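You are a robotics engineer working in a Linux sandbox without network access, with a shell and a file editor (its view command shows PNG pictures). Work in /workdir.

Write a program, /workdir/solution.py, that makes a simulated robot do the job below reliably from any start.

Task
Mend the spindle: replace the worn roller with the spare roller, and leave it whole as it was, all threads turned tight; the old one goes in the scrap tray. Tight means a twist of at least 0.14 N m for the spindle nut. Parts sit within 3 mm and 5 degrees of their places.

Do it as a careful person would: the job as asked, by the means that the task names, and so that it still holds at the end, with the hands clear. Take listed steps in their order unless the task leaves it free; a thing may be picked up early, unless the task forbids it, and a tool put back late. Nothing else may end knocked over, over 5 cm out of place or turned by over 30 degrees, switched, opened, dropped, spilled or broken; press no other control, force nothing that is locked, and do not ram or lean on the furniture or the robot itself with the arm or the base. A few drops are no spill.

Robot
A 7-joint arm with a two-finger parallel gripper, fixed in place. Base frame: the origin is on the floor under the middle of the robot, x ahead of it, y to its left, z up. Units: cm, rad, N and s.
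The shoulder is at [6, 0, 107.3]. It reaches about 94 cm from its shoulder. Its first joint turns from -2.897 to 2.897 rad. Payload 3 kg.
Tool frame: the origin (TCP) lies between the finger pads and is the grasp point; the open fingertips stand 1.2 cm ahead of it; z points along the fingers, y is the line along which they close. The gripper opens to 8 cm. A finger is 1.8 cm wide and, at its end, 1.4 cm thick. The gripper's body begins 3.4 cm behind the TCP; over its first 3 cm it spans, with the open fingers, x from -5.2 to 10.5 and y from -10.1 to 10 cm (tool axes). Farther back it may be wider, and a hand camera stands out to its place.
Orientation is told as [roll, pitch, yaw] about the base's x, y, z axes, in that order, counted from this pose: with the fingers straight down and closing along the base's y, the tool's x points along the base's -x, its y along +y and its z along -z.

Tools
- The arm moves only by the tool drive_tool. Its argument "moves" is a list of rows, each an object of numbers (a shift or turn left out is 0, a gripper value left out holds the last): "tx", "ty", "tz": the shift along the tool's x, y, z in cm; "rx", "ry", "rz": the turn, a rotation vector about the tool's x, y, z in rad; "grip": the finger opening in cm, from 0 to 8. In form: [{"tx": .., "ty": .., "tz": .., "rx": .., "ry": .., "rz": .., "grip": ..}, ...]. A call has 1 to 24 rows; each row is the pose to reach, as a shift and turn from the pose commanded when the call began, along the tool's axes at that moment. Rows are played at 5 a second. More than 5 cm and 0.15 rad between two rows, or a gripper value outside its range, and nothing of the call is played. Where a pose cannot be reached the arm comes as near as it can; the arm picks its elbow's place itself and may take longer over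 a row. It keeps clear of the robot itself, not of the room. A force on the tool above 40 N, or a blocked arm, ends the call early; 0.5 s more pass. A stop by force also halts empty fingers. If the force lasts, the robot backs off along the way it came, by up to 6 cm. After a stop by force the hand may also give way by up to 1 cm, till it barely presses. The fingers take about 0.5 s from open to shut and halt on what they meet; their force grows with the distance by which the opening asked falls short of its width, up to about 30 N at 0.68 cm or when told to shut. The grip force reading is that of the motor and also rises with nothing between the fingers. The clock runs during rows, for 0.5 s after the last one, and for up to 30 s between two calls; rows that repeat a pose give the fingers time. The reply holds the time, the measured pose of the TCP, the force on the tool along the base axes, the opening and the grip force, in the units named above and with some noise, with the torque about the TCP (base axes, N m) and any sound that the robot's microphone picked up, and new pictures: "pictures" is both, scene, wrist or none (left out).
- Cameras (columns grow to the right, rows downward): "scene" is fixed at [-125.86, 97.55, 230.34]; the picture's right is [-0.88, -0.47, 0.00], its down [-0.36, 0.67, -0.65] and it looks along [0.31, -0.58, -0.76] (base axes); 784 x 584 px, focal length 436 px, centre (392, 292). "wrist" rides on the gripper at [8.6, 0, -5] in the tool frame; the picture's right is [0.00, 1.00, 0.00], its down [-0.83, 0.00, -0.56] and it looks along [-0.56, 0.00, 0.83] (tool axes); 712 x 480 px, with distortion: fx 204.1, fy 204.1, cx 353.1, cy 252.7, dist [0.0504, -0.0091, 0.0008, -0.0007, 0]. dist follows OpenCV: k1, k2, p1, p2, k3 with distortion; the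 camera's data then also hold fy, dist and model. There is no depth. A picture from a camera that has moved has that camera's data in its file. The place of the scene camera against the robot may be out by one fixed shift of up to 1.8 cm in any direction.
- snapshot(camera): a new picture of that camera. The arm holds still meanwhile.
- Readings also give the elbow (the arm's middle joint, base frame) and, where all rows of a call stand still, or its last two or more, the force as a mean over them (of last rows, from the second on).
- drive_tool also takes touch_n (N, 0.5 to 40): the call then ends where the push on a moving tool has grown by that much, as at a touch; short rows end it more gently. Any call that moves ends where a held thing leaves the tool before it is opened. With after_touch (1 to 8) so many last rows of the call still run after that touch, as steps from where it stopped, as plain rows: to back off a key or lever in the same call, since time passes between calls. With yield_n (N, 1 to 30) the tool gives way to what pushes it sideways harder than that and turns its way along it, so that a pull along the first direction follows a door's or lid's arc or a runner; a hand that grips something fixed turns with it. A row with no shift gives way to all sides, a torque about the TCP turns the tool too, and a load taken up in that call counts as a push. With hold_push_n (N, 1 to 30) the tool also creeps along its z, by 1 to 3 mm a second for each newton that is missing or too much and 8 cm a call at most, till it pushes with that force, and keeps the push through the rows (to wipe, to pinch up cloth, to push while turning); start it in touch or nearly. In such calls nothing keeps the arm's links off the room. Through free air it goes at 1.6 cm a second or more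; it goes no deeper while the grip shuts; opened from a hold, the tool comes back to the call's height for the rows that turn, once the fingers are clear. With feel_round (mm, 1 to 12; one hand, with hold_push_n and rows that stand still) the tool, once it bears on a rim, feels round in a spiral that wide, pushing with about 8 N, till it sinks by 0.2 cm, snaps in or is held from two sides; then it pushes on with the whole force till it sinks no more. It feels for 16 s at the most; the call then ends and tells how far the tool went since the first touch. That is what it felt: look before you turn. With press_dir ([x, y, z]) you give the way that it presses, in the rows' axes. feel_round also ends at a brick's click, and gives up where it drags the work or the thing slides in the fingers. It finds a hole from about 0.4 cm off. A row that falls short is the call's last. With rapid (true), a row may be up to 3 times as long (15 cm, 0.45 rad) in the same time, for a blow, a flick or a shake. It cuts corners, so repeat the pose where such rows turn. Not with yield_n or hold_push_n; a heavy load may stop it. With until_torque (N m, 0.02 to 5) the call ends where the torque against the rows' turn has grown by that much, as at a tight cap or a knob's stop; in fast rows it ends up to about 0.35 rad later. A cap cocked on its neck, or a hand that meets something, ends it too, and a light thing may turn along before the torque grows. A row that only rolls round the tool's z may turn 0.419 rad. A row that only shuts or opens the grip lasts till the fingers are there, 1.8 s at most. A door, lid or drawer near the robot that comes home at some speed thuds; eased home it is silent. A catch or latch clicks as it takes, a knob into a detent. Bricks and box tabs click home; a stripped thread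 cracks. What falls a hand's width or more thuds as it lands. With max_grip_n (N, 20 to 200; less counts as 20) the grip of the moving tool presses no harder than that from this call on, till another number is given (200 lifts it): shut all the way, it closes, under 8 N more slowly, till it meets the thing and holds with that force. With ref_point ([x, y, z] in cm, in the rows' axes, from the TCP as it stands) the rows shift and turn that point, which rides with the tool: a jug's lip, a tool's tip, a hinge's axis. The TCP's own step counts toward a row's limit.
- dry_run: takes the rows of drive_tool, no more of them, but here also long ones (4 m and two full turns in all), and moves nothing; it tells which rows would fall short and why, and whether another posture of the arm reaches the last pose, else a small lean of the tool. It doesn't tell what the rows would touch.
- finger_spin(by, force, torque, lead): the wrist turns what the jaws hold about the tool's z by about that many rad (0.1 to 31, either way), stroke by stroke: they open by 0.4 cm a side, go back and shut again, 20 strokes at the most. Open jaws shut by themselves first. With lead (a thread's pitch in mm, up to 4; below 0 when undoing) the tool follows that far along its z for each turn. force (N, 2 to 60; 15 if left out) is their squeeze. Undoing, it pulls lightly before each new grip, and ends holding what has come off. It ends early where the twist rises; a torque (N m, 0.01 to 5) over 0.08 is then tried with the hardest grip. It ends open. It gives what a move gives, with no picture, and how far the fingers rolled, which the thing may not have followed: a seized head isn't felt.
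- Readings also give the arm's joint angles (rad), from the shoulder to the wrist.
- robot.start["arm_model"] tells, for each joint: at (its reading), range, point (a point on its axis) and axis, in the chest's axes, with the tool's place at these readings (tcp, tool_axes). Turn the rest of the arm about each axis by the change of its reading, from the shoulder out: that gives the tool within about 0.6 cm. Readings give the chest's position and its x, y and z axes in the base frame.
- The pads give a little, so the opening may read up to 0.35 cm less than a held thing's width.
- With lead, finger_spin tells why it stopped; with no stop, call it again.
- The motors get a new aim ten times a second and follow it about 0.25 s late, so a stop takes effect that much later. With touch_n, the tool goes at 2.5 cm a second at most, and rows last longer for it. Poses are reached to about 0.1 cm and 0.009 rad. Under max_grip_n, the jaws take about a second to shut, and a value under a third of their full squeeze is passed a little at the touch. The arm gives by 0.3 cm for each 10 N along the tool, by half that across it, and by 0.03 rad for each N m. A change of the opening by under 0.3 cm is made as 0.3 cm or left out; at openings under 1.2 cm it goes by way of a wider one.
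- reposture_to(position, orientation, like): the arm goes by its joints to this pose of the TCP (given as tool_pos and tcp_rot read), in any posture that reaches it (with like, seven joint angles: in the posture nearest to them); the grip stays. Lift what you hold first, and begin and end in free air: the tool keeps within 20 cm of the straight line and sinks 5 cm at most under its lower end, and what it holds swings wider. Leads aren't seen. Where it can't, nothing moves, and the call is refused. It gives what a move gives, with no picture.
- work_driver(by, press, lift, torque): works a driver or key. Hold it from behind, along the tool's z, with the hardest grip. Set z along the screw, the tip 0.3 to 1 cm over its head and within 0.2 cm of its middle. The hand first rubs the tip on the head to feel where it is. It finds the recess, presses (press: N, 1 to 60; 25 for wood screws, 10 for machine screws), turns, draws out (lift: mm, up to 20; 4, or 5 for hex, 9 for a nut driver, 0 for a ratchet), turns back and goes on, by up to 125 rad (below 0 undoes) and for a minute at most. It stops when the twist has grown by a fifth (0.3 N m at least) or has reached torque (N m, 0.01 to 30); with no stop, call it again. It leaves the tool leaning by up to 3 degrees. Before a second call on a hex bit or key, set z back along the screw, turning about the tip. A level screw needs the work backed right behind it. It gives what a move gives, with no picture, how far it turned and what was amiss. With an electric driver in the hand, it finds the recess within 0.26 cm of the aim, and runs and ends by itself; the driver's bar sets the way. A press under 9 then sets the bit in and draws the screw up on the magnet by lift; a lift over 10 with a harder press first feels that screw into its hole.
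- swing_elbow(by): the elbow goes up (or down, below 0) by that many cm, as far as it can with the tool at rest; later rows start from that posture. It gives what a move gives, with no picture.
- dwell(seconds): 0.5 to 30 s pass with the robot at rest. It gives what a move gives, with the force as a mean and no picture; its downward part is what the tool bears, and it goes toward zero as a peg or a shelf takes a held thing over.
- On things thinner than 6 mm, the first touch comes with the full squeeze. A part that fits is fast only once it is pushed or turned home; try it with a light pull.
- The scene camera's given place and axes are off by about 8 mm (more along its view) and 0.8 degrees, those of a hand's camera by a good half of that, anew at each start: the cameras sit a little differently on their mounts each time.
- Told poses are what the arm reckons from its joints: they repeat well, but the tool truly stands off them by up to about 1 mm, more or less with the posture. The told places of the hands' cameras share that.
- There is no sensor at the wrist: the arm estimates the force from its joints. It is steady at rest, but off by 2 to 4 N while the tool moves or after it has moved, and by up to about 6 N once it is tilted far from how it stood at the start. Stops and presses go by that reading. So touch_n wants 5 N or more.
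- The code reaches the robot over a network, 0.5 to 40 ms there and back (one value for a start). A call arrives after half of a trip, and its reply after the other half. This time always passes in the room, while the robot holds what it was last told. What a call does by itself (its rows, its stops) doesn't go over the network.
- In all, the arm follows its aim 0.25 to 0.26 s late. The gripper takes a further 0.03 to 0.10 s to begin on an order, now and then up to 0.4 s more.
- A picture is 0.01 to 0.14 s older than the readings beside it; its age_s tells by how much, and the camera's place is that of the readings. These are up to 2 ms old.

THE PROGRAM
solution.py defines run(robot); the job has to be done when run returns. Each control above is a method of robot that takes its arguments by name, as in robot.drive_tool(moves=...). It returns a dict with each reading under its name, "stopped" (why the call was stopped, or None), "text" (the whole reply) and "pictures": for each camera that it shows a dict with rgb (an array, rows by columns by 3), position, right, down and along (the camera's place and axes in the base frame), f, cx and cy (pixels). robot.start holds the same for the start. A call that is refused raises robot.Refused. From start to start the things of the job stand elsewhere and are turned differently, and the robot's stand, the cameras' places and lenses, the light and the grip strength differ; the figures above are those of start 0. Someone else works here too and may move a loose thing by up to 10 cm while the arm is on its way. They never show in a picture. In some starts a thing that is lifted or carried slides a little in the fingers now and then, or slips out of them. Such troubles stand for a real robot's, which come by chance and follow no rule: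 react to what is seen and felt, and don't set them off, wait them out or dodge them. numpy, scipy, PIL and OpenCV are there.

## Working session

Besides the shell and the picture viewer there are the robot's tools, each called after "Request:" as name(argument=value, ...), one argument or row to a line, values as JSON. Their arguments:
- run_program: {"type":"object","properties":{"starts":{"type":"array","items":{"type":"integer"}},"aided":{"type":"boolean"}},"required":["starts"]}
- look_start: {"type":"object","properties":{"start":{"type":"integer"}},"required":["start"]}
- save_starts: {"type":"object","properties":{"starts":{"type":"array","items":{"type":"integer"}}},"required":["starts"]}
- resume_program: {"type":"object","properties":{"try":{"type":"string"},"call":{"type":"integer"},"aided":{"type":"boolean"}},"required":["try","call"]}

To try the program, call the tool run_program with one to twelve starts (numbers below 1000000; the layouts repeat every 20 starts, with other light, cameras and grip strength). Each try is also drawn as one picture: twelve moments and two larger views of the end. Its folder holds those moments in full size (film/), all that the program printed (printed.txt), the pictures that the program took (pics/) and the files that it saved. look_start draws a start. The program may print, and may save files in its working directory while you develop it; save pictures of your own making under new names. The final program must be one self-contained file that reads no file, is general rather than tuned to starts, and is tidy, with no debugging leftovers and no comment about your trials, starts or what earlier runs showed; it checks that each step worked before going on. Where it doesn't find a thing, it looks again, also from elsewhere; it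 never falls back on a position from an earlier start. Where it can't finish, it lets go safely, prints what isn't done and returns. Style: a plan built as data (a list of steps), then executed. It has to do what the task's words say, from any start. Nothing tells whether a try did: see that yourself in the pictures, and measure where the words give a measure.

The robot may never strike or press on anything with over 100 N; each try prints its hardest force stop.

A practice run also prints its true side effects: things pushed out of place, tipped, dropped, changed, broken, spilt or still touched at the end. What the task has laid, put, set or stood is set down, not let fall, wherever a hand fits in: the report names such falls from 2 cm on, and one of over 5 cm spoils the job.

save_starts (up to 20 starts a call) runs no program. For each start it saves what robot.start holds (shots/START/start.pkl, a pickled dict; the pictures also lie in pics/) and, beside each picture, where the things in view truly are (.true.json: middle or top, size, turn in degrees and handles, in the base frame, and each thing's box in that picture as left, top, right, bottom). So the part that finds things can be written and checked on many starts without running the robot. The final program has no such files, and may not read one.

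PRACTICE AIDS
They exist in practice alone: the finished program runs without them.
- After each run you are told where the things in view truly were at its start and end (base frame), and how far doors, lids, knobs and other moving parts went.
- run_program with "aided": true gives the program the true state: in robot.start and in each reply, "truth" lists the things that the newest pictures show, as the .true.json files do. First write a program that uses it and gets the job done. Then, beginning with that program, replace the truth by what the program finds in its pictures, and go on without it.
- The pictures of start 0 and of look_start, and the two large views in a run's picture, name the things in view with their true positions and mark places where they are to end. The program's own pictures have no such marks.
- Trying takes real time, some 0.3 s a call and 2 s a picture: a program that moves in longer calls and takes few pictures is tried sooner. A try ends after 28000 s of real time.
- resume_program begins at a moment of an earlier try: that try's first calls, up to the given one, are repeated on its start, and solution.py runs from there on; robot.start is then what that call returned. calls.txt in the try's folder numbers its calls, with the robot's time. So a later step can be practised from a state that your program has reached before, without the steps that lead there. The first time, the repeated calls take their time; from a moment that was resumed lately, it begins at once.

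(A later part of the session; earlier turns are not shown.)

```bash
cd /workdir; wc -l dev/*.py; cat dev/f_job.py
```

```text
  295 dev/a_core.py
   73 dev/b_view.py
   67 dev/c_fit.py
  165 dev/d_find.py
  232 dev/e_scene.py
  765 dev/f_job.py
   29 dev/h_drop.py
   11 dev/h_makeshift.py
   30 dev/h_shaft.py
   10 dev/h_survey.py
   31 dev/h_tumble.py
   14 dev/h_twist.py
   19 dev/h_unwind.py
   48 dev/kin.py
   13 dev/mont.py
   31 dev/ortho.py
   25 dev/s1.py
   14 dev/summ.py
   19 dev/t1.py
   14 dev/t2.py
   14 dev/t3.py
   38 dev/util.py
   32 dev/z_debug.py
 1989 total


# ------------------------------------------------------------------------------------- the job

WORK_HEADING = -1.05  # the hand's heading at the spindle, less the spindle's bearing
SWEEP = 2.0  # the bearing up to which the arm keeps clear of the robot's mast
TILTS = (-0.45, 0.87)  # how far the hand can tilt at the bench
TOUCH, BUMP = 8.0, 14.0  # N
TIGHT = 0.28  # N m, twice the least twist that is asked for
PAD_GIVE = 0.08
# Heading less bearing, tilt, and place (ahead, left, up) from the nut's top.
FAR_VIEWS = [(-3.14, 0.0, (2, 0, 12)), (-1.9, 0.3, (-2, -5, 11))]
NEAR_VIEWS = [(-4.5, 0.0, (0, 0, 4)), (-3.4, 0.0, (-4, 5, 3.5)), (-2.3, 0.0, (0, -6, 3.5)),
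              (-1.05, 0.0, (0, 0, 3)), (-0.5, 0.6, (-3, 6, 5)), (-1.6, SLANT, (-4, -5, 4)),
              (-1.05, SLANT, (-2, 0, 3.5)), (-1.05, 0.6, (-6, 0, 12))]


def opening_for(name):
    return 2 * SHAPES[name].radius + 1.2


def proper_grip(name, foot, heading):
    """The tool's pose for a standing part, in the grip in which it goes onto the shaft."""
    tilt, lift = GRIPS[name]
    rot = attitude(heading, tilt)
    return foot + lift * UP - rot @ pad_point(tilt), rot


def crowding(room):
    """The cost of a pose that leaves this much room round the hand."""
    return 3 * max(2.5 - room, 0)


@dataclass(frozen=True)
class Hold:
    """How a part is taken."""
    place: Place
    tilt: float  # the hand's tilt for carrying it and setting it down
    width: float
    proper: bool = False  # whether it can go onto the shaft or into the tray in this grip


class Guess:
    """The odds of where, beside the place aimed at, a held part's bore lines up with the shaft."""

    def __init__(self):
        self.shifts = grid(span(0.6, 0.02), span(0.6, 0.02), [0.0])
        self.odds = (1 + (apart(self.shifts, 0 * UP) / 0.12) ** 2) ** -2.0

    def best(self):
        return self.shifts[np.argmax(ndimage.gaussian_filter(self.odds.reshape(61, 61), 2))]

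    def missed(self, shift, least, most):
        """Takes in a try that was off by between `least` and `most`."""
        off = apart(self.shifts, shift)
        self.odds *= np.clip(0.5 + np.minimum(off - least, most - off) / 0.06, 0.04, 1)


class Job:
    """The robot's skills at this bench, and what it knows while it works."""

    def __init__(self, robot):
        self.robot = robot
        self.arm = Arm(robot)
        self.chain = self.arm.chain
        eye, axes = told_pose(robot.start["pictures"]["wrist"])
        self.tool = ((self.arm.pos - eye) @ axes, axes.T @ self.arm.rot)
        self.mount = np.zeros(6)
        self.scene = None
        self.heading = 0.0
        self.held = None
        self.hold = None
        self.shunned = []  # spots where a part was looked for in vain
        self.awkward = []  # spots from which it came in a makeshift grip
        self.blocked = []  # poses of the tool on the way to which something was met
        self.nut_height = None
        self.nut_tight = False

    def look(self):
        picture = self.robot.snapshot(camera="wrist")["pictures"]["wrist"]
        load = self.held and (self.scene.middle(self.held), 1.35 * SHAPES[self.held].radius)
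        return View(picture, self.mount, self.tool, self.arm.opening, load)

    # Getting to know the bench

    def lookout(self, bearing):
        """A pose in which the hand camera overlooks the bench in one direction."""
        return self.chain.shoulder + 48 * compass(bearing) + 9 * UP, attitude(bearing + np.pi, -0.15)

    def come_forward(self):
        """Brings the arm to the front; from behind the robot's mast it is stretched and lifted over that."""
        arm, bearing = self.arm, np.clip(self.chain.bearing(self.arm.pos), -1.0, 1.0)
        upright = np.array([bearing / 2, -0.7, 0.0, 0.9, 0.0, 1.4, bearing / 2])
        goal = self.chain.solve(*self.lookout(bearing))
        for bend in (None, 0.9, 0.6, 1.2):
            detour = [np.r_[arm.joints[:3], bend, arm.joints[4:]], upright] if bend else []
            for joints in (*detour, goal):
                arm.take_posture(joints)
            if np.abs(arm.joints - goal).max() < 0.3:
                return
        raise Trouble("the arm does not get past the robot's mast")

    def sweep(self):
        """Looks round until three pictures agree on where the spindle stands."""
        views = []

        def look_toward(bearing):
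            with suppress(Trouble):
                self.arm.reposture(*self.lookout(bearing))
            views.append(self.look())
            return find_spindle(views[-5:], self.chain.shoulder)

        bearings = self.chain.bearing(self.arm.pos) + 0.45 * np.array([0, 1, -1, 2, -2, 3, -3, 4, -4])
        for bearing in bearings[np.abs(bearings) < SWEEP]:
            top, count = look_toward(bearing)
            for beside in (0.0, 0.3, -0.3):
                if 0 < count < 3:
                    top, count = look_toward(self.chain.bearing(top) + beside)
            if count >= 3:
                return [view for view in views if spindle_score(view, top[None])[0] > 0.2], top
        raise Trouble("the spindle was not found")

    def circle(self, top, stations, aside, go):
        """Pictures of the nut from these stations, all turned round it by `aside`."""
        for heading, tilt, offset in stations:
            heading += self.chain.bearing(top) + aside
            pos, rot = top + turn(UP * heading) @ offset, attitude(heading, tilt)
            if self.chain.reaches(pos, rot):
                go(pos, rot)
                yield self.look()

    def survey(self):
        """Finds the spindle, trues the camera on its nut and maps the bench."""
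        views, top = self.sweep()
        self.mount, top, _ = calibrate(views, top, 2.0)
        for stations, go in ((FAR_VIEWS, self.arm.reposture), (NEAR_VIEWS, self.arm.move)):
            for aside in (0.0, -0.3, 0.2):
                views += self.circle(top, stations, aside, go)
                self.mount, top, count = calibrate(views, top, 1.3)
                note('calibrated', top, count, len(views), self.mount)
                if count >= 0.6 * len(views):
                    break
            else:
                raise Trouble("the pictures do not agree on the spindle's nut")
        self.heading = self.chain.bearing(top) + WORK_HEADING
        self.scene = scene = Scene(views, top, self.chain.bearing(top))
        scene.spot_tray(views[-2:], scene.base, 32)
        score, place = scene.spot_part("spare roller", views[-5:], scene.base, 32, [UP])
        note('spare', score, place and place.foot, 'tray', scene.tray)
        if score > SEEN:
            scene.parts["spare roller"] = place
        self.nut_height = self.feel_nut()

    def feel_nut(self):
        """The height of the nut's top, from a touch with the shut fingers."""
        arm, top = self.arm, self.scene.top
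        self.travel(top, attitude(self.heading), grip=0.0)
        touched = arm.set_height(top[2] + 2.4, touch=BUMP) or arm.set_height(top[2] + 0.5, step=0.1, touch=TOUCH)
        height = arm.pos[2] - FINGERTIP[2]
        note('felt', height, top)
        self.rise()
        if not touched:
            raise Trouble("the nut is not where it should be")
        return height

    def find_things(self):
        """Looks again, from elsewhere, for what the survey did not show."""
        scene = self.scene
        if scene.tray is None and not any(scene.spot_tray([view], scene.base, 36)
                                          for view in self.vantages(scene.base)):
            raise Trouble("the tray was not found")
        if scene.parts["spare roller"].site == "lost":
            self.search("spare roller")

    # Getting about

    def cruise_height(self, rot):
        """The tool's height at which it and its load pass over the spindle."""
        hang = max(self.standoff(rot)[2], 1.4) if self.held else 2.5
        return self.scene.top[2] + 1.4 + hang

    def rise(self):
        """Goes straight up till the hand and its load are clear of the spindle's top."""
        height = self.cruise_height(self.arm.aim_rot)
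        if self.arm.pos[2] < height - 0.5:
            self.arm.set_height(height, step=1.2 if self.held else 3.0)

    def routes(self, goal, rot):
        """Lists of poses that lead to a pose. A load is not turned over the spindle if that can be helped."""
        start, first, top = self.arm.aim_pos, self.arm.aim_rot, self.scene.top
        if self.held and np.linalg.norm(turn_vector(first.T @ rot)) > 0.3 and apart(start, goal) > 8:
            way = 7 * (goal - start) / apart(start, goal)
            if apart(start, top) < 3:
                yield [(start + way, first), (goal, rot)]
            elif apart(goal, top) < 3:
                yield [(goal - way, rot), (goal, rot)]
        yield [(goal, rot)]
        for nearer in (0, 5, 10, 15):
            for point in (start, goal):
                via = level(point, max(start[2], goal[2])) - nearer * compass(self.chain.bearing(point))
                yield [(via, first), (via, rot), (goal, rot)]

    def travel(self, pos, rot, grip=None):
        """Goes over the spindle's top to the point above `pos`."""
        arm = self.arm
        self.rise()
        above = level(pos, self.cruise_height(rot))
        if not self.held and abs(arm.joints[2]) > 0.25 and self.chain.reaches(above + 6 * UP, rot):
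            arm.set_height(above[2] + 6)
            arm.reposture(above + 6 * UP, rot)
        routes = (route for route in self.routes(above, rot)
                  if self.chain.passes([(arm.aim_pos, arm.aim_rot), *route]))
        for pose in next(routes, [(above, rot)]):
            arm.move(*pose, step=2.0 if self.held else 3.0, grip=grip)

    def descend(self, pos, rot=None, step=1.0):
        """Makes a move that ends at the first unexpected touch."""
        if self.arm.move(pos, rot, step, touch=BUMP):
            self.blocked.append((pos, self.arm.aim_rot))
            raise Trouble("something is in the way")

    def approach(self, name, pos, rot):
        """Goes down to a pose from above; aside at the present height only if that is short and clear."""
        arm, hand = self.arm, hand_points(opening_for(name))
        above = level(pos, max(arm.aim_pos[2], pos[2]))
        path = self.chain.path((arm.aim_pos, arm.aim_rot), (above, rot), 0.5)
        if len(path) > 4 or any(self.scene.gap(point + hand @ axes.T, name) < 0.2 for point, axes in path):
            self.travel(pos, rot)
        else:
            arm.move(above, rot)
        self.descend(pos, step=2.0)

    def strain(self, name, pos, rot, limit=np.inf):
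        """What a pose of the tool costs for lack of room; infinite if it is ruled out or passes the limit."""
        cost = sum(12 * (apart(pos, point) < 3 and np.abs(rot - axes).max() < 0.4) for point, axes in self.blocked)
        room = self.scene.gap(pos + hand_points(opening_for(name)) @ rot.T, name)
        if room < 0.3 or cost + crowding(room) >= limit:
            return np.inf
        joints = self.chain.solve(pos, rot)
        if joints is None or self.chain.solve(level(pos, self.scene.top[2] + 4.5), rot) is None:
            return np.inf
        centres, radii = self.chain.bulk(joints)
        room = min(room, self.scene.gap(centres, name, radii) - 1.0)
        cost += crowding(room) + 10 * max(0.45 - joints[5], 0) + 5 * max(1.0 - joints[3], 0)
        return cost if room > 0.3 else np.inf

    def choose(self, name, options, later=None):
        """The best of (cost, position, attitude, ...); `later` gives for each a pose that should have room too."""
        least, best = np.inf, None
        for cost, *option in sorted(options, key=lambda option: option[0]):
            if cost >= least:
                break
            strain = self.strain(name, *option[:2], least - cost)
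            if later and cost + strain < least:
                strain = max(strain, min(self.strain(name, *later(*option)), 15))
            if cost + strain < least:
                least, best = cost + strain, option
        if best is None:
            raise NoRoom(f"there is no room for the hand at the {name}")
        note('choose', name, least, best[0], self.chain.wound(*best[:2]), np.arccos(min(-best[1][2,2],1)), [(h.tilt,h.width,h.proper) for h in best[2:] if isinstance(h,Hold)])
        return best

    def attitudes(self, point, tilt, step=0.2):
        """Attitudes at a point, each with a cost for turning away from the heading used at the spindle."""
        return [(0.8 * abs(wound - WORK_HEADING), attitude(self.chain.bearing(point) + wound, tilt))
                for wound in np.arange(-5.25, 0.3, step)]

    # Keeping track of things

    def refresh(self, view):
        """Follows the tray and the parts on the bench, which somebody may have moved."""
        scene = self.scene
        if scene.in_sight(view, scene.tray):
            scene.spot_tray([view], scene.tray, 14)
        for name in scene.loose(None):
            place, middle = scene.parts[name], scene.middle(name)
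            around = middle + grid([-1.5, 1.5], [-1.5, 1.5], [0.0])
            if place.site == "bench" and place.upright and not place.unsure and scene.in_sight(view, around).all() \
                    and scene.refit(name, view, 0.6)[0] < 0.8 * SEEN:
                score, place = scene.spot_part(name, [view], middle, 12, [UP])
                note('missing', name, score, place and place.foot)
                if score > 1.2 * SEEN:
                    scene.parts[name] = place

    def vantages(self, centre):
        """Pictures from above: from three sides of a point, and then from all round the spindle."""
        points = [centre + 6 * compass(self.heading + angle) for angle in (np.pi, 1.2, -1.2)]
        points += [self.scene.base + radius * compass(self.heading + angle + radius / 8)
                   for radius in (11, 21) for angle in np.arange(5) * 0.4 * np.pi]
        for point in points:
            for heading, tilt in ((WORK_HEADING, 0.6), (-np.pi, 0.0)):
                rot = attitude(self.chain.bearing(point) + heading, tilt)
                pos = level(point, self.cruise_height(rot)) - 4 * compass(heading_of(rot))
                if self.scene.gap(pos + hand_points(8) @ rot.T, None) > 1.5 and self.chain.solve(pos, rot) is not None:
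                    self.travel(pos, rot, grip=8.0)
                    yield self.look()
                    break

    def search(self, name):
        """Looks for a part: on the spindle, and standing or lying on the bench."""
        scene, last = self.scene, self.scene.parts[name]
< truncated lines 326-485 >
...p, shape = self.scene.parts[self.held], SHAPES[self.held]
        axis = rot @ grip.axis
        offset = shape.resting_height(axis) * UP - axis * shape.height / 2 - rot @ grip.foot
        lowest = (offset + rot @ FINGERTIP)[2] - 0.9 * abs(rot[2, 0])
        return offset + max(0.15 - lowest, 0.0) * UP

    def set_down(self, pos, rot):
        """Lowers the held part until it touches, lets go, and looks how it rests there."""
        arm, scene, name = self.arm, self.scene, self.held
        self.descend(pos + 1.8 * UP, rot, step=2.0)
        if not arm.set_height(pos[2] - 1.0, step=0.15, touch=TOUCH):
            self.blocked.append((pos, rot))
            raise Trouble("there is nothing to set the part on")
        note('set down', self.held, arm.pos - pos, arm.reply['wrist_force'])
        spot = scene.floor(arm.pos + arm.rot @ scene.middle(name))
        askew = (rot @ scene.parts[name].axis)[2] < 0.98
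        self.release(Place(scene.site_at(spot), spot, UP, heading_of(rot), askew))
        arm.set_height(arm.pos[2] + 1.2 + SHAPES[name].height + 1.5 * askew, step=1.5)
        if self.confirm(name):
            # Seen from straight above, the nut's two ends look alike.
            scene.parts[name] = replace(scene.parts[name], unsure=bool(SHAPES[name].neck and self.hold.tilt))

    def park(self):
        """Sets the held part on a free spot where its proper grip has room, after a look whether it is still free."""
        name, scene, tried = self.held, self.scene, None
        if not self.hold.proper:
            self.awkward.append(self.hold.place.foot)
        ways = [(cost, self.standoff(rot), rot) for cost, rot in self.attitudes(scene.base, self.hold.tilt)]
        for _ in range(4):
            options = [(cost + more, spot + offset, rot, spot)
                       for cost, spot in scene.parking(name, self.awkward) for more, offset, rot in ways]
            pos, rot, _ = self.choose(name, options, lambda _, axes, spot: proper_grip(name, spot, heading_of(axes)))
            if tried is not None and apart(pos, tried) < 0.01:
                break
            self.travel(pos, rot)
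            self.refresh(self.look())
            tried = pos
        self.set_down(pos, rot)

    def scrap(self):
        """Sets the held part in the tray, with a look at the tray from high up and one from closer by."""
        scene, name = self.scene, self.held
        for height in (None, 16, 9, 9):
            pos, rot = self.choose(name, [
                (cost + apart(shift, 0 * UP), scene.floor(scene.tray + shift) + self.standoff(rot), rot)
                for cost, rot in self.attitudes(scene.tray, 0.8 * self.hold.tilt)
                for shift in grid([-1.5, 0, 1.5], [-1.5, 0, 1.5], [0])])
            carrying = attitude(heading_of(rot), self.hold.tilt)
            self.approach(name, level(pos, pos[2] + height if height else self.cruise_height(carrying)), carrying)
            view, before = self.look(), scene.tray
            if not scene.spot_tray([view], before, 14):
                self.blocked.append((pos, rot))
                raise Trouble("the tray is not to be seen")
            if height == 9 and apart(before, scene.tray) < 0.8:
                return self.set_down(pos, rot)
        raise Trouble("the tray does not stay in its place")

    # Work at the shaft

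    def over_shaft(self, height, shift=0.0):
        """The tool's place that has the held part's foot on the shaft's axis, at a height from the top."""
        return self.scene.top + height * UP + shift - self.arm.aim_rot @ self.scene.parts[self.held].foot

    def foot_height(self):
        """The held part's height, counted from the top of the tight nut."""
        return (self.arm.pos + self.arm.rot @ self.scene.parts[self.held].foot - self.scene.top)[2]

    def peck(self, rot, shift, start, end, step):
        """Lowers the held part beside the shaft's axis; gives the shift it had and the height of a touch."""
        arm = self.arm
        if self.foot_height() < start - 0.1:
            arm.set_height(self.over_shaft(start)[2])
        above = self.scene.top + start * UP - rot @ self.scene.parts[self.held].foot
        arm.settle(above + shift, rot, within=0.025)
        shift = (arm.pos - above) * [1, 1, 0]
        touched = arm.set_height(above[2] + end - start, step=step, touch=TOUCH)
        note('peck', self.held, shift, touched, self.foot_height(), arm.reply['wrist_force'], arm.joints[2])
        return shift, self.foot_height() if touched else None

    def thread_on(self, rot):
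        """Feels the held part over the shaft's end and past its shoulder."""
        guess, start = Guess(), SHAFT_END + 0.9
        for _ in range(14):
            shift, height = self.peck(rot, guess.best(), start, SHAFT_SHOULDER - 0.7, 0.15)
            if height is None:
                return
            guess.missed(shift, *((0.15, np.inf) if height > SHAFT_END - 0.4 else (0.055, 0.25)))
            start = height + 0.3
        raise Trouble(f"the {self.held} does not go onto the shaft")

    def fit(self):
        """Slides the held part down the shaft onto its seat; the nut is screwed on."""
        arm, name = self.arm, self.held
        rot = attitude(self.heading, self.hold.tilt)
        self.travel(self.scene.top - rot @ self.scene.parts[name].foot, rot)
        if name == "nut":
            return self.screw_on(rot)
        self.thread_on(rot)
        seat = self.over_shaft(SEATS[name])[2]
        if self.foot_height() > SEATS[name] + 0.9:
            arm.set_height(seat + 0.8, step=0.5, touch=BUMP)
        arm.set_height(seat - 0.6, step=0.15, touch=TOUCH)
        note('seated', name, self.foot_height() - SEATS[name], arm.reply['wrist_force'])
        if self.foot_height() > SEATS[name] + 1.0:
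            raise Trouble(f"the {name} sticks on the shaft")
        self.release(Place("spindle", self.scene.seat(name), UP))
        self.found_on_spindle(name)

    def nut_on_thread(self):
        """Whether the held nut stays put under a light pull."""
        arm, low = self.arm, self.arm.pos[2]
        arm.set_height(low + 0.7, step=0.1, touch=12.0)
        stays = arm.pos[2] < low + 0.3
        note('pull', stays, arm.pos[2] - low, arm.reply['wrist_force'])
        if stays:
            arm.set_height(low)
        return stays

    def spin(self, by, **limits):
        """One run of the wrist on the nut; gives why it stopped and how far the fingers rolled."""
        arm, scene = self.arm, self.scene
        arm.settle(*self.spindle_grip("nut"))
        arm.call("finger_spin", by=float(by), lead=np.copysign(PITCH, by), force=30.0, **limits)
        rolled = abs(arm.reply.get("fingers rolled", 0.0))
        height = scene.parts["nut"].foot[2] - scene.top[2] - np.sign(by) * rolled * PITCH / (20 * np.pi)
        scene.parts["nut"] = Place("spindle", scene.top + np.clip(height, SEATS["nut"], NUT_CAUGHT) * UP, UP)
        note('spin', by, rolled, height, arm.pos - scene.top, arm.reply['stopped'])
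        return arm.reply["stopped"] or "", rolled

    def unscrew(self):
        """Spins the nut up its thread until a light pull takes it along."""
        arm, scene = self.arm, self.scene
        self.nut_tight = False
        for by in (20, 20, 14) + (4,) * 15:
            place = scene.parts["nut"]
            self.close_on("nut", Hold(place, 0.0, 2 * SHAPES["nut"].radius))
            if not self.nut_on_thread():
                return
            self.release(place)
            if "come off" in self.spin(-by)[0]:
                foot = arm.pos - (FINGERTIP[2] + GRIPS["nut"][1]) * UP
                scene.parts["nut"] = Place("spindle", foot, UP)
            else:
                arm.settle(*self.spindle_grip("nut"))
        raise Trouble("the nut does not come off")

    def first_turn(self):
        """Turns the nut onto the thread without letting go of it."""
        arm = self.arm
        axis = arm.pos + arm.rot @ self.scene.parts["nut"].foot
        pos, rot = arm.pos - 0.12 * UP, arm.rot
        path = [(axis + turn(-UP * angle) @ (pos - axis) - UP * angle * PITCH / (20 * np.pi),
                 turn(-UP * angle) @ rot) for angle in np.arange(33) * 0.13]
        arm.play(path[:17])
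        arm.play(path[17:])
        note('first turn', self.foot_height(), arm.reply['wrist_force'], arm.reply['wrist_torque'], arm.joints)

    def start_nut(self, rot):
        """Feels for the place where the nut sinks below the shaft's flat end, and starts it there."""
        guess = Guess()
        _, flat = self.peck(rot, 0.45 * rot[:, 1], SHAFT_END + 0.9, SHAFT_END - 0.9, 0.1)
        for _ in range(10 if flat is not None else 0):
            shift, height = self.peck(rot, guess.best(), flat + 0.25, flat - 0.9, 0.1)
            if height is None:
                break
            flat = max(flat, height)
            if height < flat - 0.16:
                self.first_turn()
                if self.nut_on_thread():
                    return
            guess.missed(shift, *((0.07, 0.22) if height < flat - 0.06 else (0.14, np.inf)))
        raise Trouble("the nut does not catch the thread")

    def screw_on(self, rot):
        """Screws the nut down until the twist is there at once, and feels whether it is as low as it was."""
        scene = self.scene
        self.start_nut(rot)
        self.release(Place("spindle", scene.top + NUT_CAUGHT * UP, UP))
        for _ in range(8):
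            stopped, rolled = self.spin(20, torque=TIGHT)
            if "nothing" in stopped:
                scene.parts["nut"] = replace(scene.parts["nut"], site="lost")
                raise Trouble("the nut left the shaft")
            if "twist" in stopped and rolled < 1.0:
                self.nut_tight = abs(self.feel_nut() - self.nut_height) < 0.2
                break
        if not self.nut_tight:
            raise Trouble("the nut does not pull tight on its seat")

    # The steps of the plan

    def settled(self, name):
        """Whether a part rests as it should at its present site."""
        place = self.scene.parts[name]
        if place.site == "spindle":
            return self.nut_tight if name == "nut" else \
                not place.unsure and place.foot[2] < self.scene.seat(name)[2] + 0.3
        return not place.unsure if place.site == "tray" else place.upright

    def advance(self, name, site):
        """Takes a part one stage nearer to a site."""
        now = self.scene.parts[name].site
        if now == "lost":
            self.search(name)
        elif now == "spindle":
            self.take_off(name)
        elif now != "hand":
            self.pick(name)
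        elif site == "bench" or not self.hold.proper:
            self.park()
        elif site == "tray":
            self.scrap()
        else:
            self.fit()

    def bring(self, name, site):
        """Brings a part to a site from wherever it is, and again if it gets lost on the way."""
        scene, troubles = self.scene, []
        self.shunned, self.awkward, self.blocked = [], [], []
        for _ in range(40):
            place = scene.parts[name]
            if place.site == site and self.settled(name):
                return
            try:
                self.advance(name, site)
            except Slipped:
                note('SLIP', name, self.arm.pos)
                self.release(Place("lost", self.arm.pos + self.arm.rot @ scene.parts[name].foot, UP, unsure=True))
            except Trouble as trouble:
                note('TROUBLE', name, trouble)
                place = scene.parts[name]
                if isinstance(trouble, NoRoom) and place.site == site == "tray":
                    return
                if isinstance(trouble, NoRoom) and place.site != "hand":
                    self.shunned.append(place.foot)
                    scene.parts[name] = replace(place, site="lost")
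                troubles.append(str(trouble))
                if troubles.count(str(trouble)) > 3:
                    raise
                if self.held:
                    self.hold = replace(self.hold, proper=False)
        raise Trouble(f"the {name} did not get to the {site}")

    def check_tray(self):
        """Looks whether the worn roller is still in the tray, and puts it back if not."""
        scene, name = self.scene, "worn roller"
        view = next(self.vantages(scene.tray), None)
        if view is not None and scene.spot_tray([view], scene.tray, 14):
            score, place = scene.refit(name, view, 1.2)
            note('tray check', score, scene.past_tray(place.foot))
            scene.parts[name] = replace(place, site=scene.site_at(place.foot) if score > 0.7 * SEEN else "lost")
            if scene.parts[name].site == "lost":
                self.search(name)
        if scene.parts[name].site != "tray":
            self.bring(name, "tray")

    def withdraw(self):
        self.rise()
        self.arm.set_height(self.scene.top[2] + 12)

    def let_go(self):
        """Frees the hand after a step has failed."""
        if self.scene is None:
            return
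        for action in (lambda: self.held and self.bring(self.held, "bench"),
                       lambda: self.held and self.arm.set_height(self.scene.base[2], step=0.5, touch=TOUCH),
                       lambda: self.held and self.release(self.hold.place),
                       self.withdraw):
            with suppress(Trouble, self.robot.Refused):
                action()


Step = namedtuple("Step", "words action arguments", defaults=[()])

PLAN = [
    Step("bring the arm to the front", Job.come_forward),
    Step("survey the bench", Job.survey),
    Step("find the tray and the spare roller", Job.find_things),
    Step("unscrew the nut", Job.bring, ("nut", "bench")),
    Step("take off the bush", Job.bring, ("bush", "bench")),
    Step("take off the collar", Job.bring, ("collar", "bench")),
    Step("take off the upper roller", Job.bring, ("upper roller", "bench")),
    Step("take off the spacer", Job.bring, ("spacer", "bench")),
    Step("put the worn roller in the tray", Job.bring, ("worn roller", "tray")),
    Step("fit the spare roller", Job.bring, ("spare roller", "spindle")),
    Step("put back the spacer", Job.bring, ("spacer", "spindle")),
    Step("put back the upper roller", Job.bring, ("upper roller", "spindle")),
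    Step("put back the collar", Job.bring, ("collar", "spindle")),
    Step("put back the bush", Job.bring, ("bush", "spindle")),
    Step("screw the nut tight", Job.bring, ("nut", "spindle")),
    Step("check the tray", Job.check_tray),
    Step("take the hand away", Job.withdraw),
]


def run(robot):
    job = Job(robot)
    for index, step in enumerate(PLAN):
        try:
            step.action(job, *step.arguments)
        except (Trouble, robot.Refused) as trouble:
            job.let_go()
            print(f"Stopped: {trouble}. Not done:", "; ".join(left.words for left in PLAN[index:]))
            return
    print("The spindle is mended.")
```

```bash
cd /workdir; sed -n 322,490p dev/f_job.py
```

```text
        perches = [(SEATS[name], 0.15), (SHAFT_SHOULDER, 0.15), (NUT_CAUGHT, 0.8)]
        scores = [climb(lambda feet: part_score([view], shape, feet), scene.top + height * UP, FLAT, reach, 0.05)[1]
                  for height, reach in perches]
        note('on spindle', name, scores)
        clear = max(scores) > CLEAR
        height = perches[np.argmax(scores)][0] if clear else SEATS[name]
        scene.parts[name] = replace(scene.parts[name], site="spindle", foot=scene.top + height * UP, axis=UP)
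        if not clear:
            self.reach_down_shaft(name)
            if not self.pinch(2 * shape.radius):
                scene.parts[name] = replace(scene.parts[name], site="lost")
            note('pinch', name, self.arm.opening)
            self.arm.fingers(opening_for(name))
        return scene.parts[name].site == "spindle"

    def confirm(self, name):
        """Takes a close look at a loose part, and marks it as lost if it is not there."""
        scene, view = self.scene, self.look()
        before = scene.parts[name]
        unsure = before.unsure or not before.upright
        score, place = scene.refit(name, view, 1.2)
        if unsure or SEEN < score < 1.5 * SEEN:
            score, place = scene.refit_fallen(name, view)
        note('close', name, score, place.foot - before.foot, place.axis)
        if score < (0.7 if unsure else 1.0) * SEEN:
            self.shunned.append(before.foot)
            place = replace(before, site="lost")
        scene.parts[name] = place
        return place.site != "lost"

    # Taking hold

    def pinch(self, width):
        """Shuts the fingers and tells whether they halt on something of this width."""
        self.arm.fingers(0.0)
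        note('closed', width, self.arm.opening, self.arm.reply['grasp_force'], self.arm.reply['wrist_force'], self.arm.joints)
        return abs(self.arm.opening + PAD_GIVE - width) < 0.35

    def close_on(self, name, hold):
        """Grips a part and works out how it sits in the fingers."""
        arm, place = self.arm, hold.place
        if not self.pinch(hold.width):
            arm.fingers(opening_for(name))
            self.scene.parts[name] = replace(place, site="lost")
            raise Trouble(f"the fingers missed the {name}")
        self.held, self.hold, arm.held_width = name, hold, arm.opening
        axis, half = place.axis @ arm.rot, SHAPES[name].height / 2
        middle = ((place.foot - arm.pos) @ arm.rot + half * axis) * [1, 0, 1]
        self.scene.parts[name] = Place("hand", middle - half * axis, axis)

    def spindle_grip(self, name):
        """The tool's pose for a part on the spindle."""
        return proper_grip(name, self.scene.parts[name].foot, self.heading)

    def reach_down_shaft(self, name):
        """Puts the open fingers round a part on the spindle."""
        pos, rot = self.spindle_grip(name)
        self.travel(pos, rot, grip=opening_for(name))
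        self.refresh(self.look())
        self.descend(pos + 0.6 * UP)
        self.arm.settle(pos, rot)

    def take_off(self, name):
        """Takes a part off the spindle; the nut is unscrewed."""
        arm, scene = self.arm, self.scene
        self.reach_down_shaft(name)
        if name == "nut":
            self.unscrew()
        else:
            place = scene.parts[name]
            centred = place.foot[2] < scene.top[2] + SHAFT_SHOULDER + 0.1
            self.close_on(name, Hold(place, GRIPS[name][0], 2 * SHAPES[name].radius, centred))
        if arm.set_height(self.cruise_height(arm.aim_rot), step=0.5, touch=20.0):
            raise Trouble(f"the {name} sticks on the shaft")

    def grips(self, name):
        """Ways to grip a loose part, as (cost, position, attitude, hold)."""
        return self.grips_standing(name) if abs(self.scene.parts[name].axis[2]) > 0.93 else self.grips_lying(name)

    def grips_standing(self, name):
        """The part's proper grip, and others for tight spots. One that is upside down is to be laid on its side."""
        place, shape = self.scene.parts[name], SHAPES[name]
        floor, width = self.scene.middle(name) - shape.height / 2 * UP, 2 * shape.radius
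        kinds = [(0, *GRIPS[name], pad_point(GRIPS[name][0]))]
        kinds += [(7 + 10 * higher, tilt, max(shape.height - 1.5, 0.25) + higher,
                   FINGERTIP if shape.height > 2 else pad_point(tilt))
                  for tilt in (SLANT, 0.4, 0.0, TILTS[0]) for higher in (0.0, 0.4)]
        for cost, tilt, lift, offset in kinds:
            hold = Hold(place, tilt, width, cost == 0 and place.axis[2] > 0.999)
            if not place.upright:
                hold = Hold(place, TILTS[tilt < 0], width)
                cost += 100 * max(1.2 - abs(hold.tilt - tilt), 0)
            attitudes = self.attitudes(floor, tilt, 0.1)
            if place.heading is not None:
                attitudes.append((-2, attitude(place.heading, tilt)))
            for more, rot in attitudes:
                yield cost + more, floor + lift * UP - rot @ offset, rot, hold

    def grips_lying(self, name):
        """Grips across a lying part, to tilt it upright, and on its ends, to get it out of a tight spot."""
        place, shape, middle = self.scene.parts[name], SHAPES[name], self.scene.middle(name)
        along = np.arctan2(place.axis[1], place.axis[0])
        lies = [place] if shape.neck else [place, place.flipped(shape)]
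        for tilt, heading, depth in grid([TILTS[0], -0.2, 0.0, 0.4, SLANT], [along, along + np.pi], [1.75, 2.2]):
            cost, back = 10 * (depth - 1.75) + abs(tilt), max(depth - shape.radius, 0.0)
            rot = attitude(heading, tilt)
            for lie in lies:
                wanted = tilt + np.arctan2(lie.axis @ compass(heading), lie.axis[2])
                hold = Hold(lie, np.clip(wanted, *TILTS), 2 * shape.radius)
                yield cost + 10 * abs(wanted - hold.tilt), middle - back * rot[:, 2], rot, hold
            if abs(place.axis[2]) < 0.3:
                rot = attitude(heading + np.pi / 2, tilt)
                yield cost + 13, middle - back * rot[:, 2], rot, Hold(place, tilt, shape.height - shape.neck / 2)

    def pick(self, name):
        """Takes a part from the bench, after a look from high up and one from close by."""
        arm, scene = self.arm, self.scene
        self.travel(*self.choose(name, self.grips(name))[:2], grip=opening_for(name))
        self.refresh(self.look())
        pos, rot, _ = self.choose(name, self.grips(name))
        scene.parts[name] = replace(scene.parts[name], heading=heading_of(rot))
        self.approach(name, pos + (1.2 + max(SHAPES[name].height, 2.5 * (not scene.parts[name].upright))) * UP, rot)
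        if self.confirm(name):
            pos, rot, hold = self.choose(name, self.grips(name))
            self.approach(name, pos + 0.4 * UP, rot)
            arm.settle(pos, rot)
            self.close_on(name, hold)
            self.rise()

    # Letting go

    def release(self, place):
        """Opens the fingers; the part is at `place` from then on."""
        name, self.held = self.held, None
        self.scene.parts[name] = place
        self.arm.fingers(opening_for(name))

    def standoff(self, rot):
        """From a spot on the floor to the tool, when the held part or else a fingertip is about to touch it."""
        grip, shape = self.scene.parts[self.held], SHAPES[self.held]
        axis = rot @ grip.axis
        offset = shape.resting_height(axis) * UP - axis * shape.height / 2 - rot @ grip.foot
        lowest = (offset + rot @ FINGERTIP)[2] - 0.9 * abs(rot[2, 0])
        return offset + max(0.15 - lowest, 0.0) * UP

    def set_down(self, pos, rot):
        """Lowers the held part until it touches, lets go, and looks how it rests there."""
        arm, scene, name = self.arm, self.scene, self.held
        self.descend(pos + 1.8 * UP, rot, step=2.0)
        if not arm.set_height(pos[2] - 1.0, step=0.15, touch=TOUCH):
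            self.blocked.append((pos, rot))
            raise Trouble("there is nothing to set the part on")
        note('set down', self.held, arm.pos - pos, arm.reply['wrist_force'])
        spot = scene.floor(arm.pos + arm.rot @ scene.middle(name))
        askew = (rot @ scene.parts[name].axis)[2] < 0.98
        self.release(Place(scene.site_at(spot), spot, UP, heading_of(rot), askew))
        arm.set_height(arm.pos[2] + 1.2 + SHAPES[name].height + 1.5 * askew, step=1.5)
        if self.confirm(name):
            # Seen from straight above, the nut's two ends look alike.
            scene.parts[name] = replace(scene.parts[name], unsure=bool(SHAPES[name].neck and self.hold.tilt))

    def park(self):
        """Sets the held part on a free spot where its proper grip has room, after a look whether it is still free."""
        name, scene, tried = self.held, self.scene, None
        if not self.hold.proper:
            self.awkward.append(self.hold.place.foot)
        ways = [(cost, self.standoff(rot), rot) for cost, rot in self.attitudes(scene.base, self.hold.tilt)]
        for _ in range(4):
            options = [(cost + more, spot + offset, rot, spot)
```

```bash
cd /workdir; cat dev/e_scene.py
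```

```text
# ----------------------------------------------------------------------------------- the bench

SEEN, CLEAR = 0.3, 0.36  # scores from which a part counts as seen on the bench and on the shaft
MAP_REACH, MAP_STEP = 48, 0.25
WORKSPACE = 29  # farther from the spindle, parts are looked for on bare bench only


@dataclass(frozen=True)
class Place:
    """Where a part is: "spindle", "bench", "tray", "hand" (then in the tool frame) or "lost"."""
    site: str
    foot: np.ndarray
    axis: np.ndarray
    heading: float = None  # a heading of the hand that is known to have room there
    unsure: bool = False  # it may rest in any way, as after a fall

    @property
    def upright(self):
        return self.axis[2] > 0.93

    def flipped(self, shape):
        return replace(self, foot=self.foot + shape.height * self.axis, axis=-self.axis)


@lru_cache(maxsize=None)
def hand_points(opening):
    """Points that fill the fingers, the palm, the camera and the wrist, in the tool frame."""
    half = opening / 2
    boxes = [[(-0.9, 0.9), (half, half + 1.5), (-1, 1.2)], [(-1, 1), (half, half + 2.8), (-3.4, -1)],
             [(-2.1, 2.1), (0, 10.1), (-4.4, -3.4)], [(-3.1, 3.1), (0, 10.1), (-11, -4.45)],
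             [(-5.3, -3.5), (0, 2.6), (-10, -4.45)], [(3.5, 11), (0, 2.6), (-11.5, -5)],
             [(8, 11), (0, 2.6), (-5, -4)], [(-5.3, 5.3), (0, 5.3), (-26, -11.5)]]
    points = np.vstack([grid(*[np.linspace(a, b, int((b - a) / 1.4) + 2) for a, b in box]) for box in boxes])
    return np.vstack([points, points * [1, -1, 1]])


class Scene:
    """What is known of the bench and of the things on it."""

    def __init__(self, views, top, bearing):
        self.top = top
        self.base = top + BENCH * UP
        self.yaw = find_plate(views, self.base)
        self.parts = {name: Place("spindle", self.seat(name), UP) for name in SEATS}
        self.parts["spare roller"] = Place("lost", self.base, UP)
        offsets = grid(span(MAP_REACH, MAP_STEP), span(MAP_REACH, MAP_STEP), [0.0])
        slopes = agreed_slopes(views, (self.base + offsets).reshape(round(len(offsets) ** 0.5), -1, 3))
        self.edge_distance = MAP_STEP * ndimage.distance_transform_edt(np.linalg.norm(slopes, axis=(2, 3)) < 0.045)
        near = np.abs(offsets).max(1) <= 36
        self.leaflet = find_leaning(views, self.base, offsets[near],
                                    np.nan_to_num(slopes).reshape(-1, 3, 2)[near], bearing)
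        self.tray = self.tray_yaw = None

    def seat(self, name):
        return self.top + SEATS[name] * UP

    def middle(self, name):
        return self.parts[name].foot + self.parts[name].axis * SHAPES[name].height / 2

    def loose(self, but):
        return [name for name, place in self.parts.items() if name != but and place.site in ("bench", "tray")]

    def bare(self, points):
        """How far round these points the bench was bare at the survey."""
        cells = ((points - self.base)[:, :2] + MAP_REACH) / MAP_STEP
        return ndimage.map_coordinates(self.edge_distance, cells.T, order=0)

    def past_tray(self, points):
        if self.tray is None:
            return np.full(points.shape[:-1], np.inf)
        return past_box(points, self.tray, self.tray_yaw, TRAY)

    def before_leaflet(self, points):
        return (points - self.leaflet[0]) @ self.leaflet[1]

    def floor(self, points, margin=0.0):
        """These points, brought down to the bench, the spindle's plate or the tray's floor."""
        height = np.maximum(TRAY_FLOOR * (self.past_tray(points) < 0),
                            PLATE[2] * (past_box(points, self.base, self.yaw, PLATE) < margin))
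        return points * [1, 1, 0] + (self.base[2] + height)[..., None] * UP

    def resting(self, shape, spots, axis):
        """The feet of parts that rest with their middles over these spots."""
        return self.floor(spots) + shape.resting_height(axis)[..., None] * UP - axis * shape.height / 2

    def site_at(self, point):
        return "tray" if self.past_tray(point) < 0 else "bench"

    def gap(self, points, but, radii=0.0):
        """The least distance from points or balls to anything on the bench but one part."""
        if np.any(points[:, 2] - self.floor(points, 0.15)[:, 2] < 0.1):
            return 0.0
        solids = [(apart(points, self.base) - radius, height) for radius, height in STAND]
        solids += [(past_box(points, self.base, self.yaw, CLAMP), CLAMP[2]),
                   (self.before_leaflet(points), LEAFLET_HEIGHT),
                   (np.abs(self.past_tray(points) + 0.3) - 0.3, TRAY[2])]
        for name, place in self.parts.items():
            if name != but and place.site in ("spindle", "bench", "tray"):
                shape, middle, lean = SHAPES[name], self.middle(name), apart(place.axis, 0 * UP)
                solids.append((apart(points, middle) - np.hypot(shape.radius, lean * shape.height / 2),
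                               middle[2] - self.base[2] + max(shape.height / 2, lean * shape.radius)))
        above = points[:, 2] - self.base[2]
        return min((np.hypot(np.maximum(aside, 0), np.maximum(above - height, 0)) - radii).min()
                   for aside, height in solids)

    def in_sight(self, view, points):
        """Whether a picture shows these points, with neither hand nor spindle in the way."""
        sight = view.pos - points
        reach = np.minimum((self.top[2] - points[..., 2]) / sight[..., 2], 1.0)
        share = np.sum((self.top - points)[..., :2] * sight[..., :2], -1) / (apart(sight, 0 * UP) ** 2 + 1e-9)
        past = apart(points + np.clip(share, 0, reach)[..., None] * sight, self.top) > 2.0
        return past & view.inside(view.project(points), 10) & ~view.hidden(points)

    def behind_parts(self, view, points, but):
        """Whether any loose part but one covers these points in a picture."""
        rays = (points - view.pos) / np.linalg.norm(points - view.pos, axis=-1, keepdims=True)
        covered = np.zeros(len(points), bool)
        for name in self.loose(but):
            place, shape = self.parts[name], SHAPES[name]
            for share in (0.2, 0.6, 1.0):
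                centre = place.foot + share * shape.height * place.axis
                covered |= np.linalg.norm(np.cross(rays, centre - view.pos), axis=-1) < shape.radius
        return covered

    def spot_tray(self, views, centre, reach):
        """Whether the tray shows near a point. Its known place holds unless another fits clearly better."""
        def score(poses):
            return np.mean([tray_score(view, poses, self.base[2], self.in_sight) for view in views], 0)

        spot = reddest_spot(views, centre, reach, self.in_sight)
        pose, best = climb(score, np.r_[spot[:2], 0.0], np.eye(3), (3.0, 3.0, 16), 0.6, 0.1)
        least = 0.3
        if self.tray is not None:
            near, fit = climb(score, np.r_[self.tray[:2], 10 * self.tray_yaw], np.eye(3), 0.4, 0.2, 0.1)
            if fit > best - 0.2:
                pose, best, least = near, fit, 0.5
        note('tray', best, pose)
        if best > least:
            self.tray, self.tray_yaw = level(pose, self.base[2]), pose[2] / 10
        return best > 0.3

    def spot_part(self, name, views, centre, reach, axes, shunned=()):
        """The best match for a loose part within reach of a point, as (score, place).

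        A spot counts for less if it is far off, if it was never bare, and each time it was tried in vain.
        """
        shape = SHAPES[name]
        spots = self.floor(centre + grid(span(reach, 0.2), span(reach, 0.2), [0.0]))
        middles, busy = spots + UP * shape.height * 0.7, []
        for view in views:
            edges = np.linalg.norm([view.sample(slope, view.project(middles)) for slope in view.slope], axis=(0, 2))
            edges = np.minimum(edges, 0.1).reshape(round(len(spots) ** 0.5), -1)
            seen = self.in_sight(view, middles) & ~self.behind_parts(view, middles, name)
            busy.append(ndimage.gaussian_filter(edges, 4).ravel() * seen)
        bare, slim = self.bare(spots), min(shape.radius, shape.height / 2) - 0.3
        busy = np.sort(busy, axis=0)[-2:][0] * (1 + (bare > 1)) / (20 + apart(spots, centre))
        busy *= (self.before_leaflet(spots) > 0) & (past_box(spots, self.base, self.yaw, CLAMP) > slim) \
            & (np.abs(self.past_tray(spots) + 0.2) > 0.5) & ((bare > 2.5) | (apart(spots, self.base) < WORKSPACE))
        for other in self.loose(name):
            busy *= apart(spots, self.middle(other)) > SHAPES[other].radius + slim
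        best = np.argsort(-busy)[:10000]
        spots = spots[best[busy[best] > 0]]
        if not len(spots):
            return 0.0, None

        def score(points, axis):
            doubt = (0.002 * apart(points, centre) + 0.08 * np.clip(2.0 - self.bare(points), 0, 1.5)
                     + sum(0.15 * (apart(points, spot) < 2) for spot in shunned))
            return part_score(views, shape, self.resting(shape, points, axis), axis, all_round=True) - doubt

        found = []
        for axis in axes:
            scores = np.concatenate([score(spots[i:i + 2500], axis) for i in range(0, len(spots), 2500)])
            spot, best = climb(lambda points: score(points, axis), spots[np.argmax(scores)], FLAT, 0.3, 0.1)
            found.append((best, Place(self.site_at(spot), self.resting(shape, spot, axis), axis)))
        return max(found, key=lambda item: item[0])

    def spot_neighbours(self, name, views):
        """Finds anew the parts next to one that has come to rest, since it may have knocked them aside."""
        for other in self.loose(name):
            if self.parts[other].site == "bench" and apart(self.middle(other), self.middle(name)) < 8:
                score, place = self.spot_part(other, views, self.middle(other), 15, [UP, *LYING])
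                note('neighbour', other, score, place and place.foot - self.parts[other].foot, place and place.axis)
                if score > SEEN:
                    self.parts[other] = replace(place, unsure=True)

    def refit(self, name, view, reach):
        """A loose part's outline fitted anew near its known place, as (score, place)."""
        place, shape = self.parts[name], SHAPES[name]
        axis = UP if place.upright else place.axis
        spot, score = climb(lambda spots: part_score([view], shape, self.resting(shape, spots, axis), axis),
                            self.middle(name), FLAT, reach, 0.08)
        return score, replace(place, foot=self.resting(shape, spot, axis), axis=axis)

    def refit_fallen(self, name, view):
        """As `refit`, for a part that may stand, lie or lean in any way."""
        shape = SHAPES[name]

        def pose(numbers):
            axis = turn(numbers[..., 2:] @ FLAT)[..., 2]
            return self.resting(shape, numbers[..., :2] @ FLAT, axis), axis

        def score(numbers):
            return part_score([view], shape, *pose(numbers), all_round=True)

        leans = [0 * UP, *(np.pi / 2 * LYING)]
        if shape.neck:
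            leans += [*(-np.pi / 2 * LYING), np.pi * LYING[0]]
        fits = [climb(score, np.r_[self.middle(name)[:2], lean[:2]], np.eye(4)[:2], 1.0, 0.08, 0.04)
                for lean in leans]
        if shape.neck and fits[0][1] < fits[-1][1] + 0.13:
            del fits[0]  # an upturned neck has faint edges, so upright has to win clearly
        numbers, plain = max(fits, key=lambda fit: fit[1])
        leaning, best = climb(score, numbers, np.eye(4), 0.3, 0.1, 0.025)
        foot, axis = pose(leaning if best > plain + 0.08 or numbers[2:].any() else numbers)
        return best, replace(self.parts[name], site=self.site_at(foot), foot=foot, axis=axis)

    def parking(self, name, awkward):
        """Free spots on the bench, each with a cost: near the spindle but well apart from all else."""
        spots = self.base + grid(span(21, 1.5), span(21, 1.5), [0.0])
        tall = SHAPES[name].height > 2
        distance = apart(spots, self.base)
        rooms = [(self.bare(spots), 2.0, 4.0), (self.past_tray(spots), 4.0, 8.0 if tall else 6.0),
                 (self.before_leaflet(spots), 3.0, 5.0), (distance, 8.5, 11.0)]
        rooms += [(apart(spots, self.middle(other)), 5.0, 14.0 if tall and other == "spare roller" else
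                   9.0 if SHAPES[other].height > 2 or tall else 7.0) for other in self.loose(name)]
        cost = 0.3 * distance + sum(np.maximum(wanted - room, 0) for room, _, wanted in rooms)
        cost += sum(2.0 * (apart(spots, spot) < 3) for spot in awkward)
        free = np.all([room > least for room, least, _ in rooms], axis=0) & (distance < 22)
        return list(zip(cost[free], spots[free]))
```

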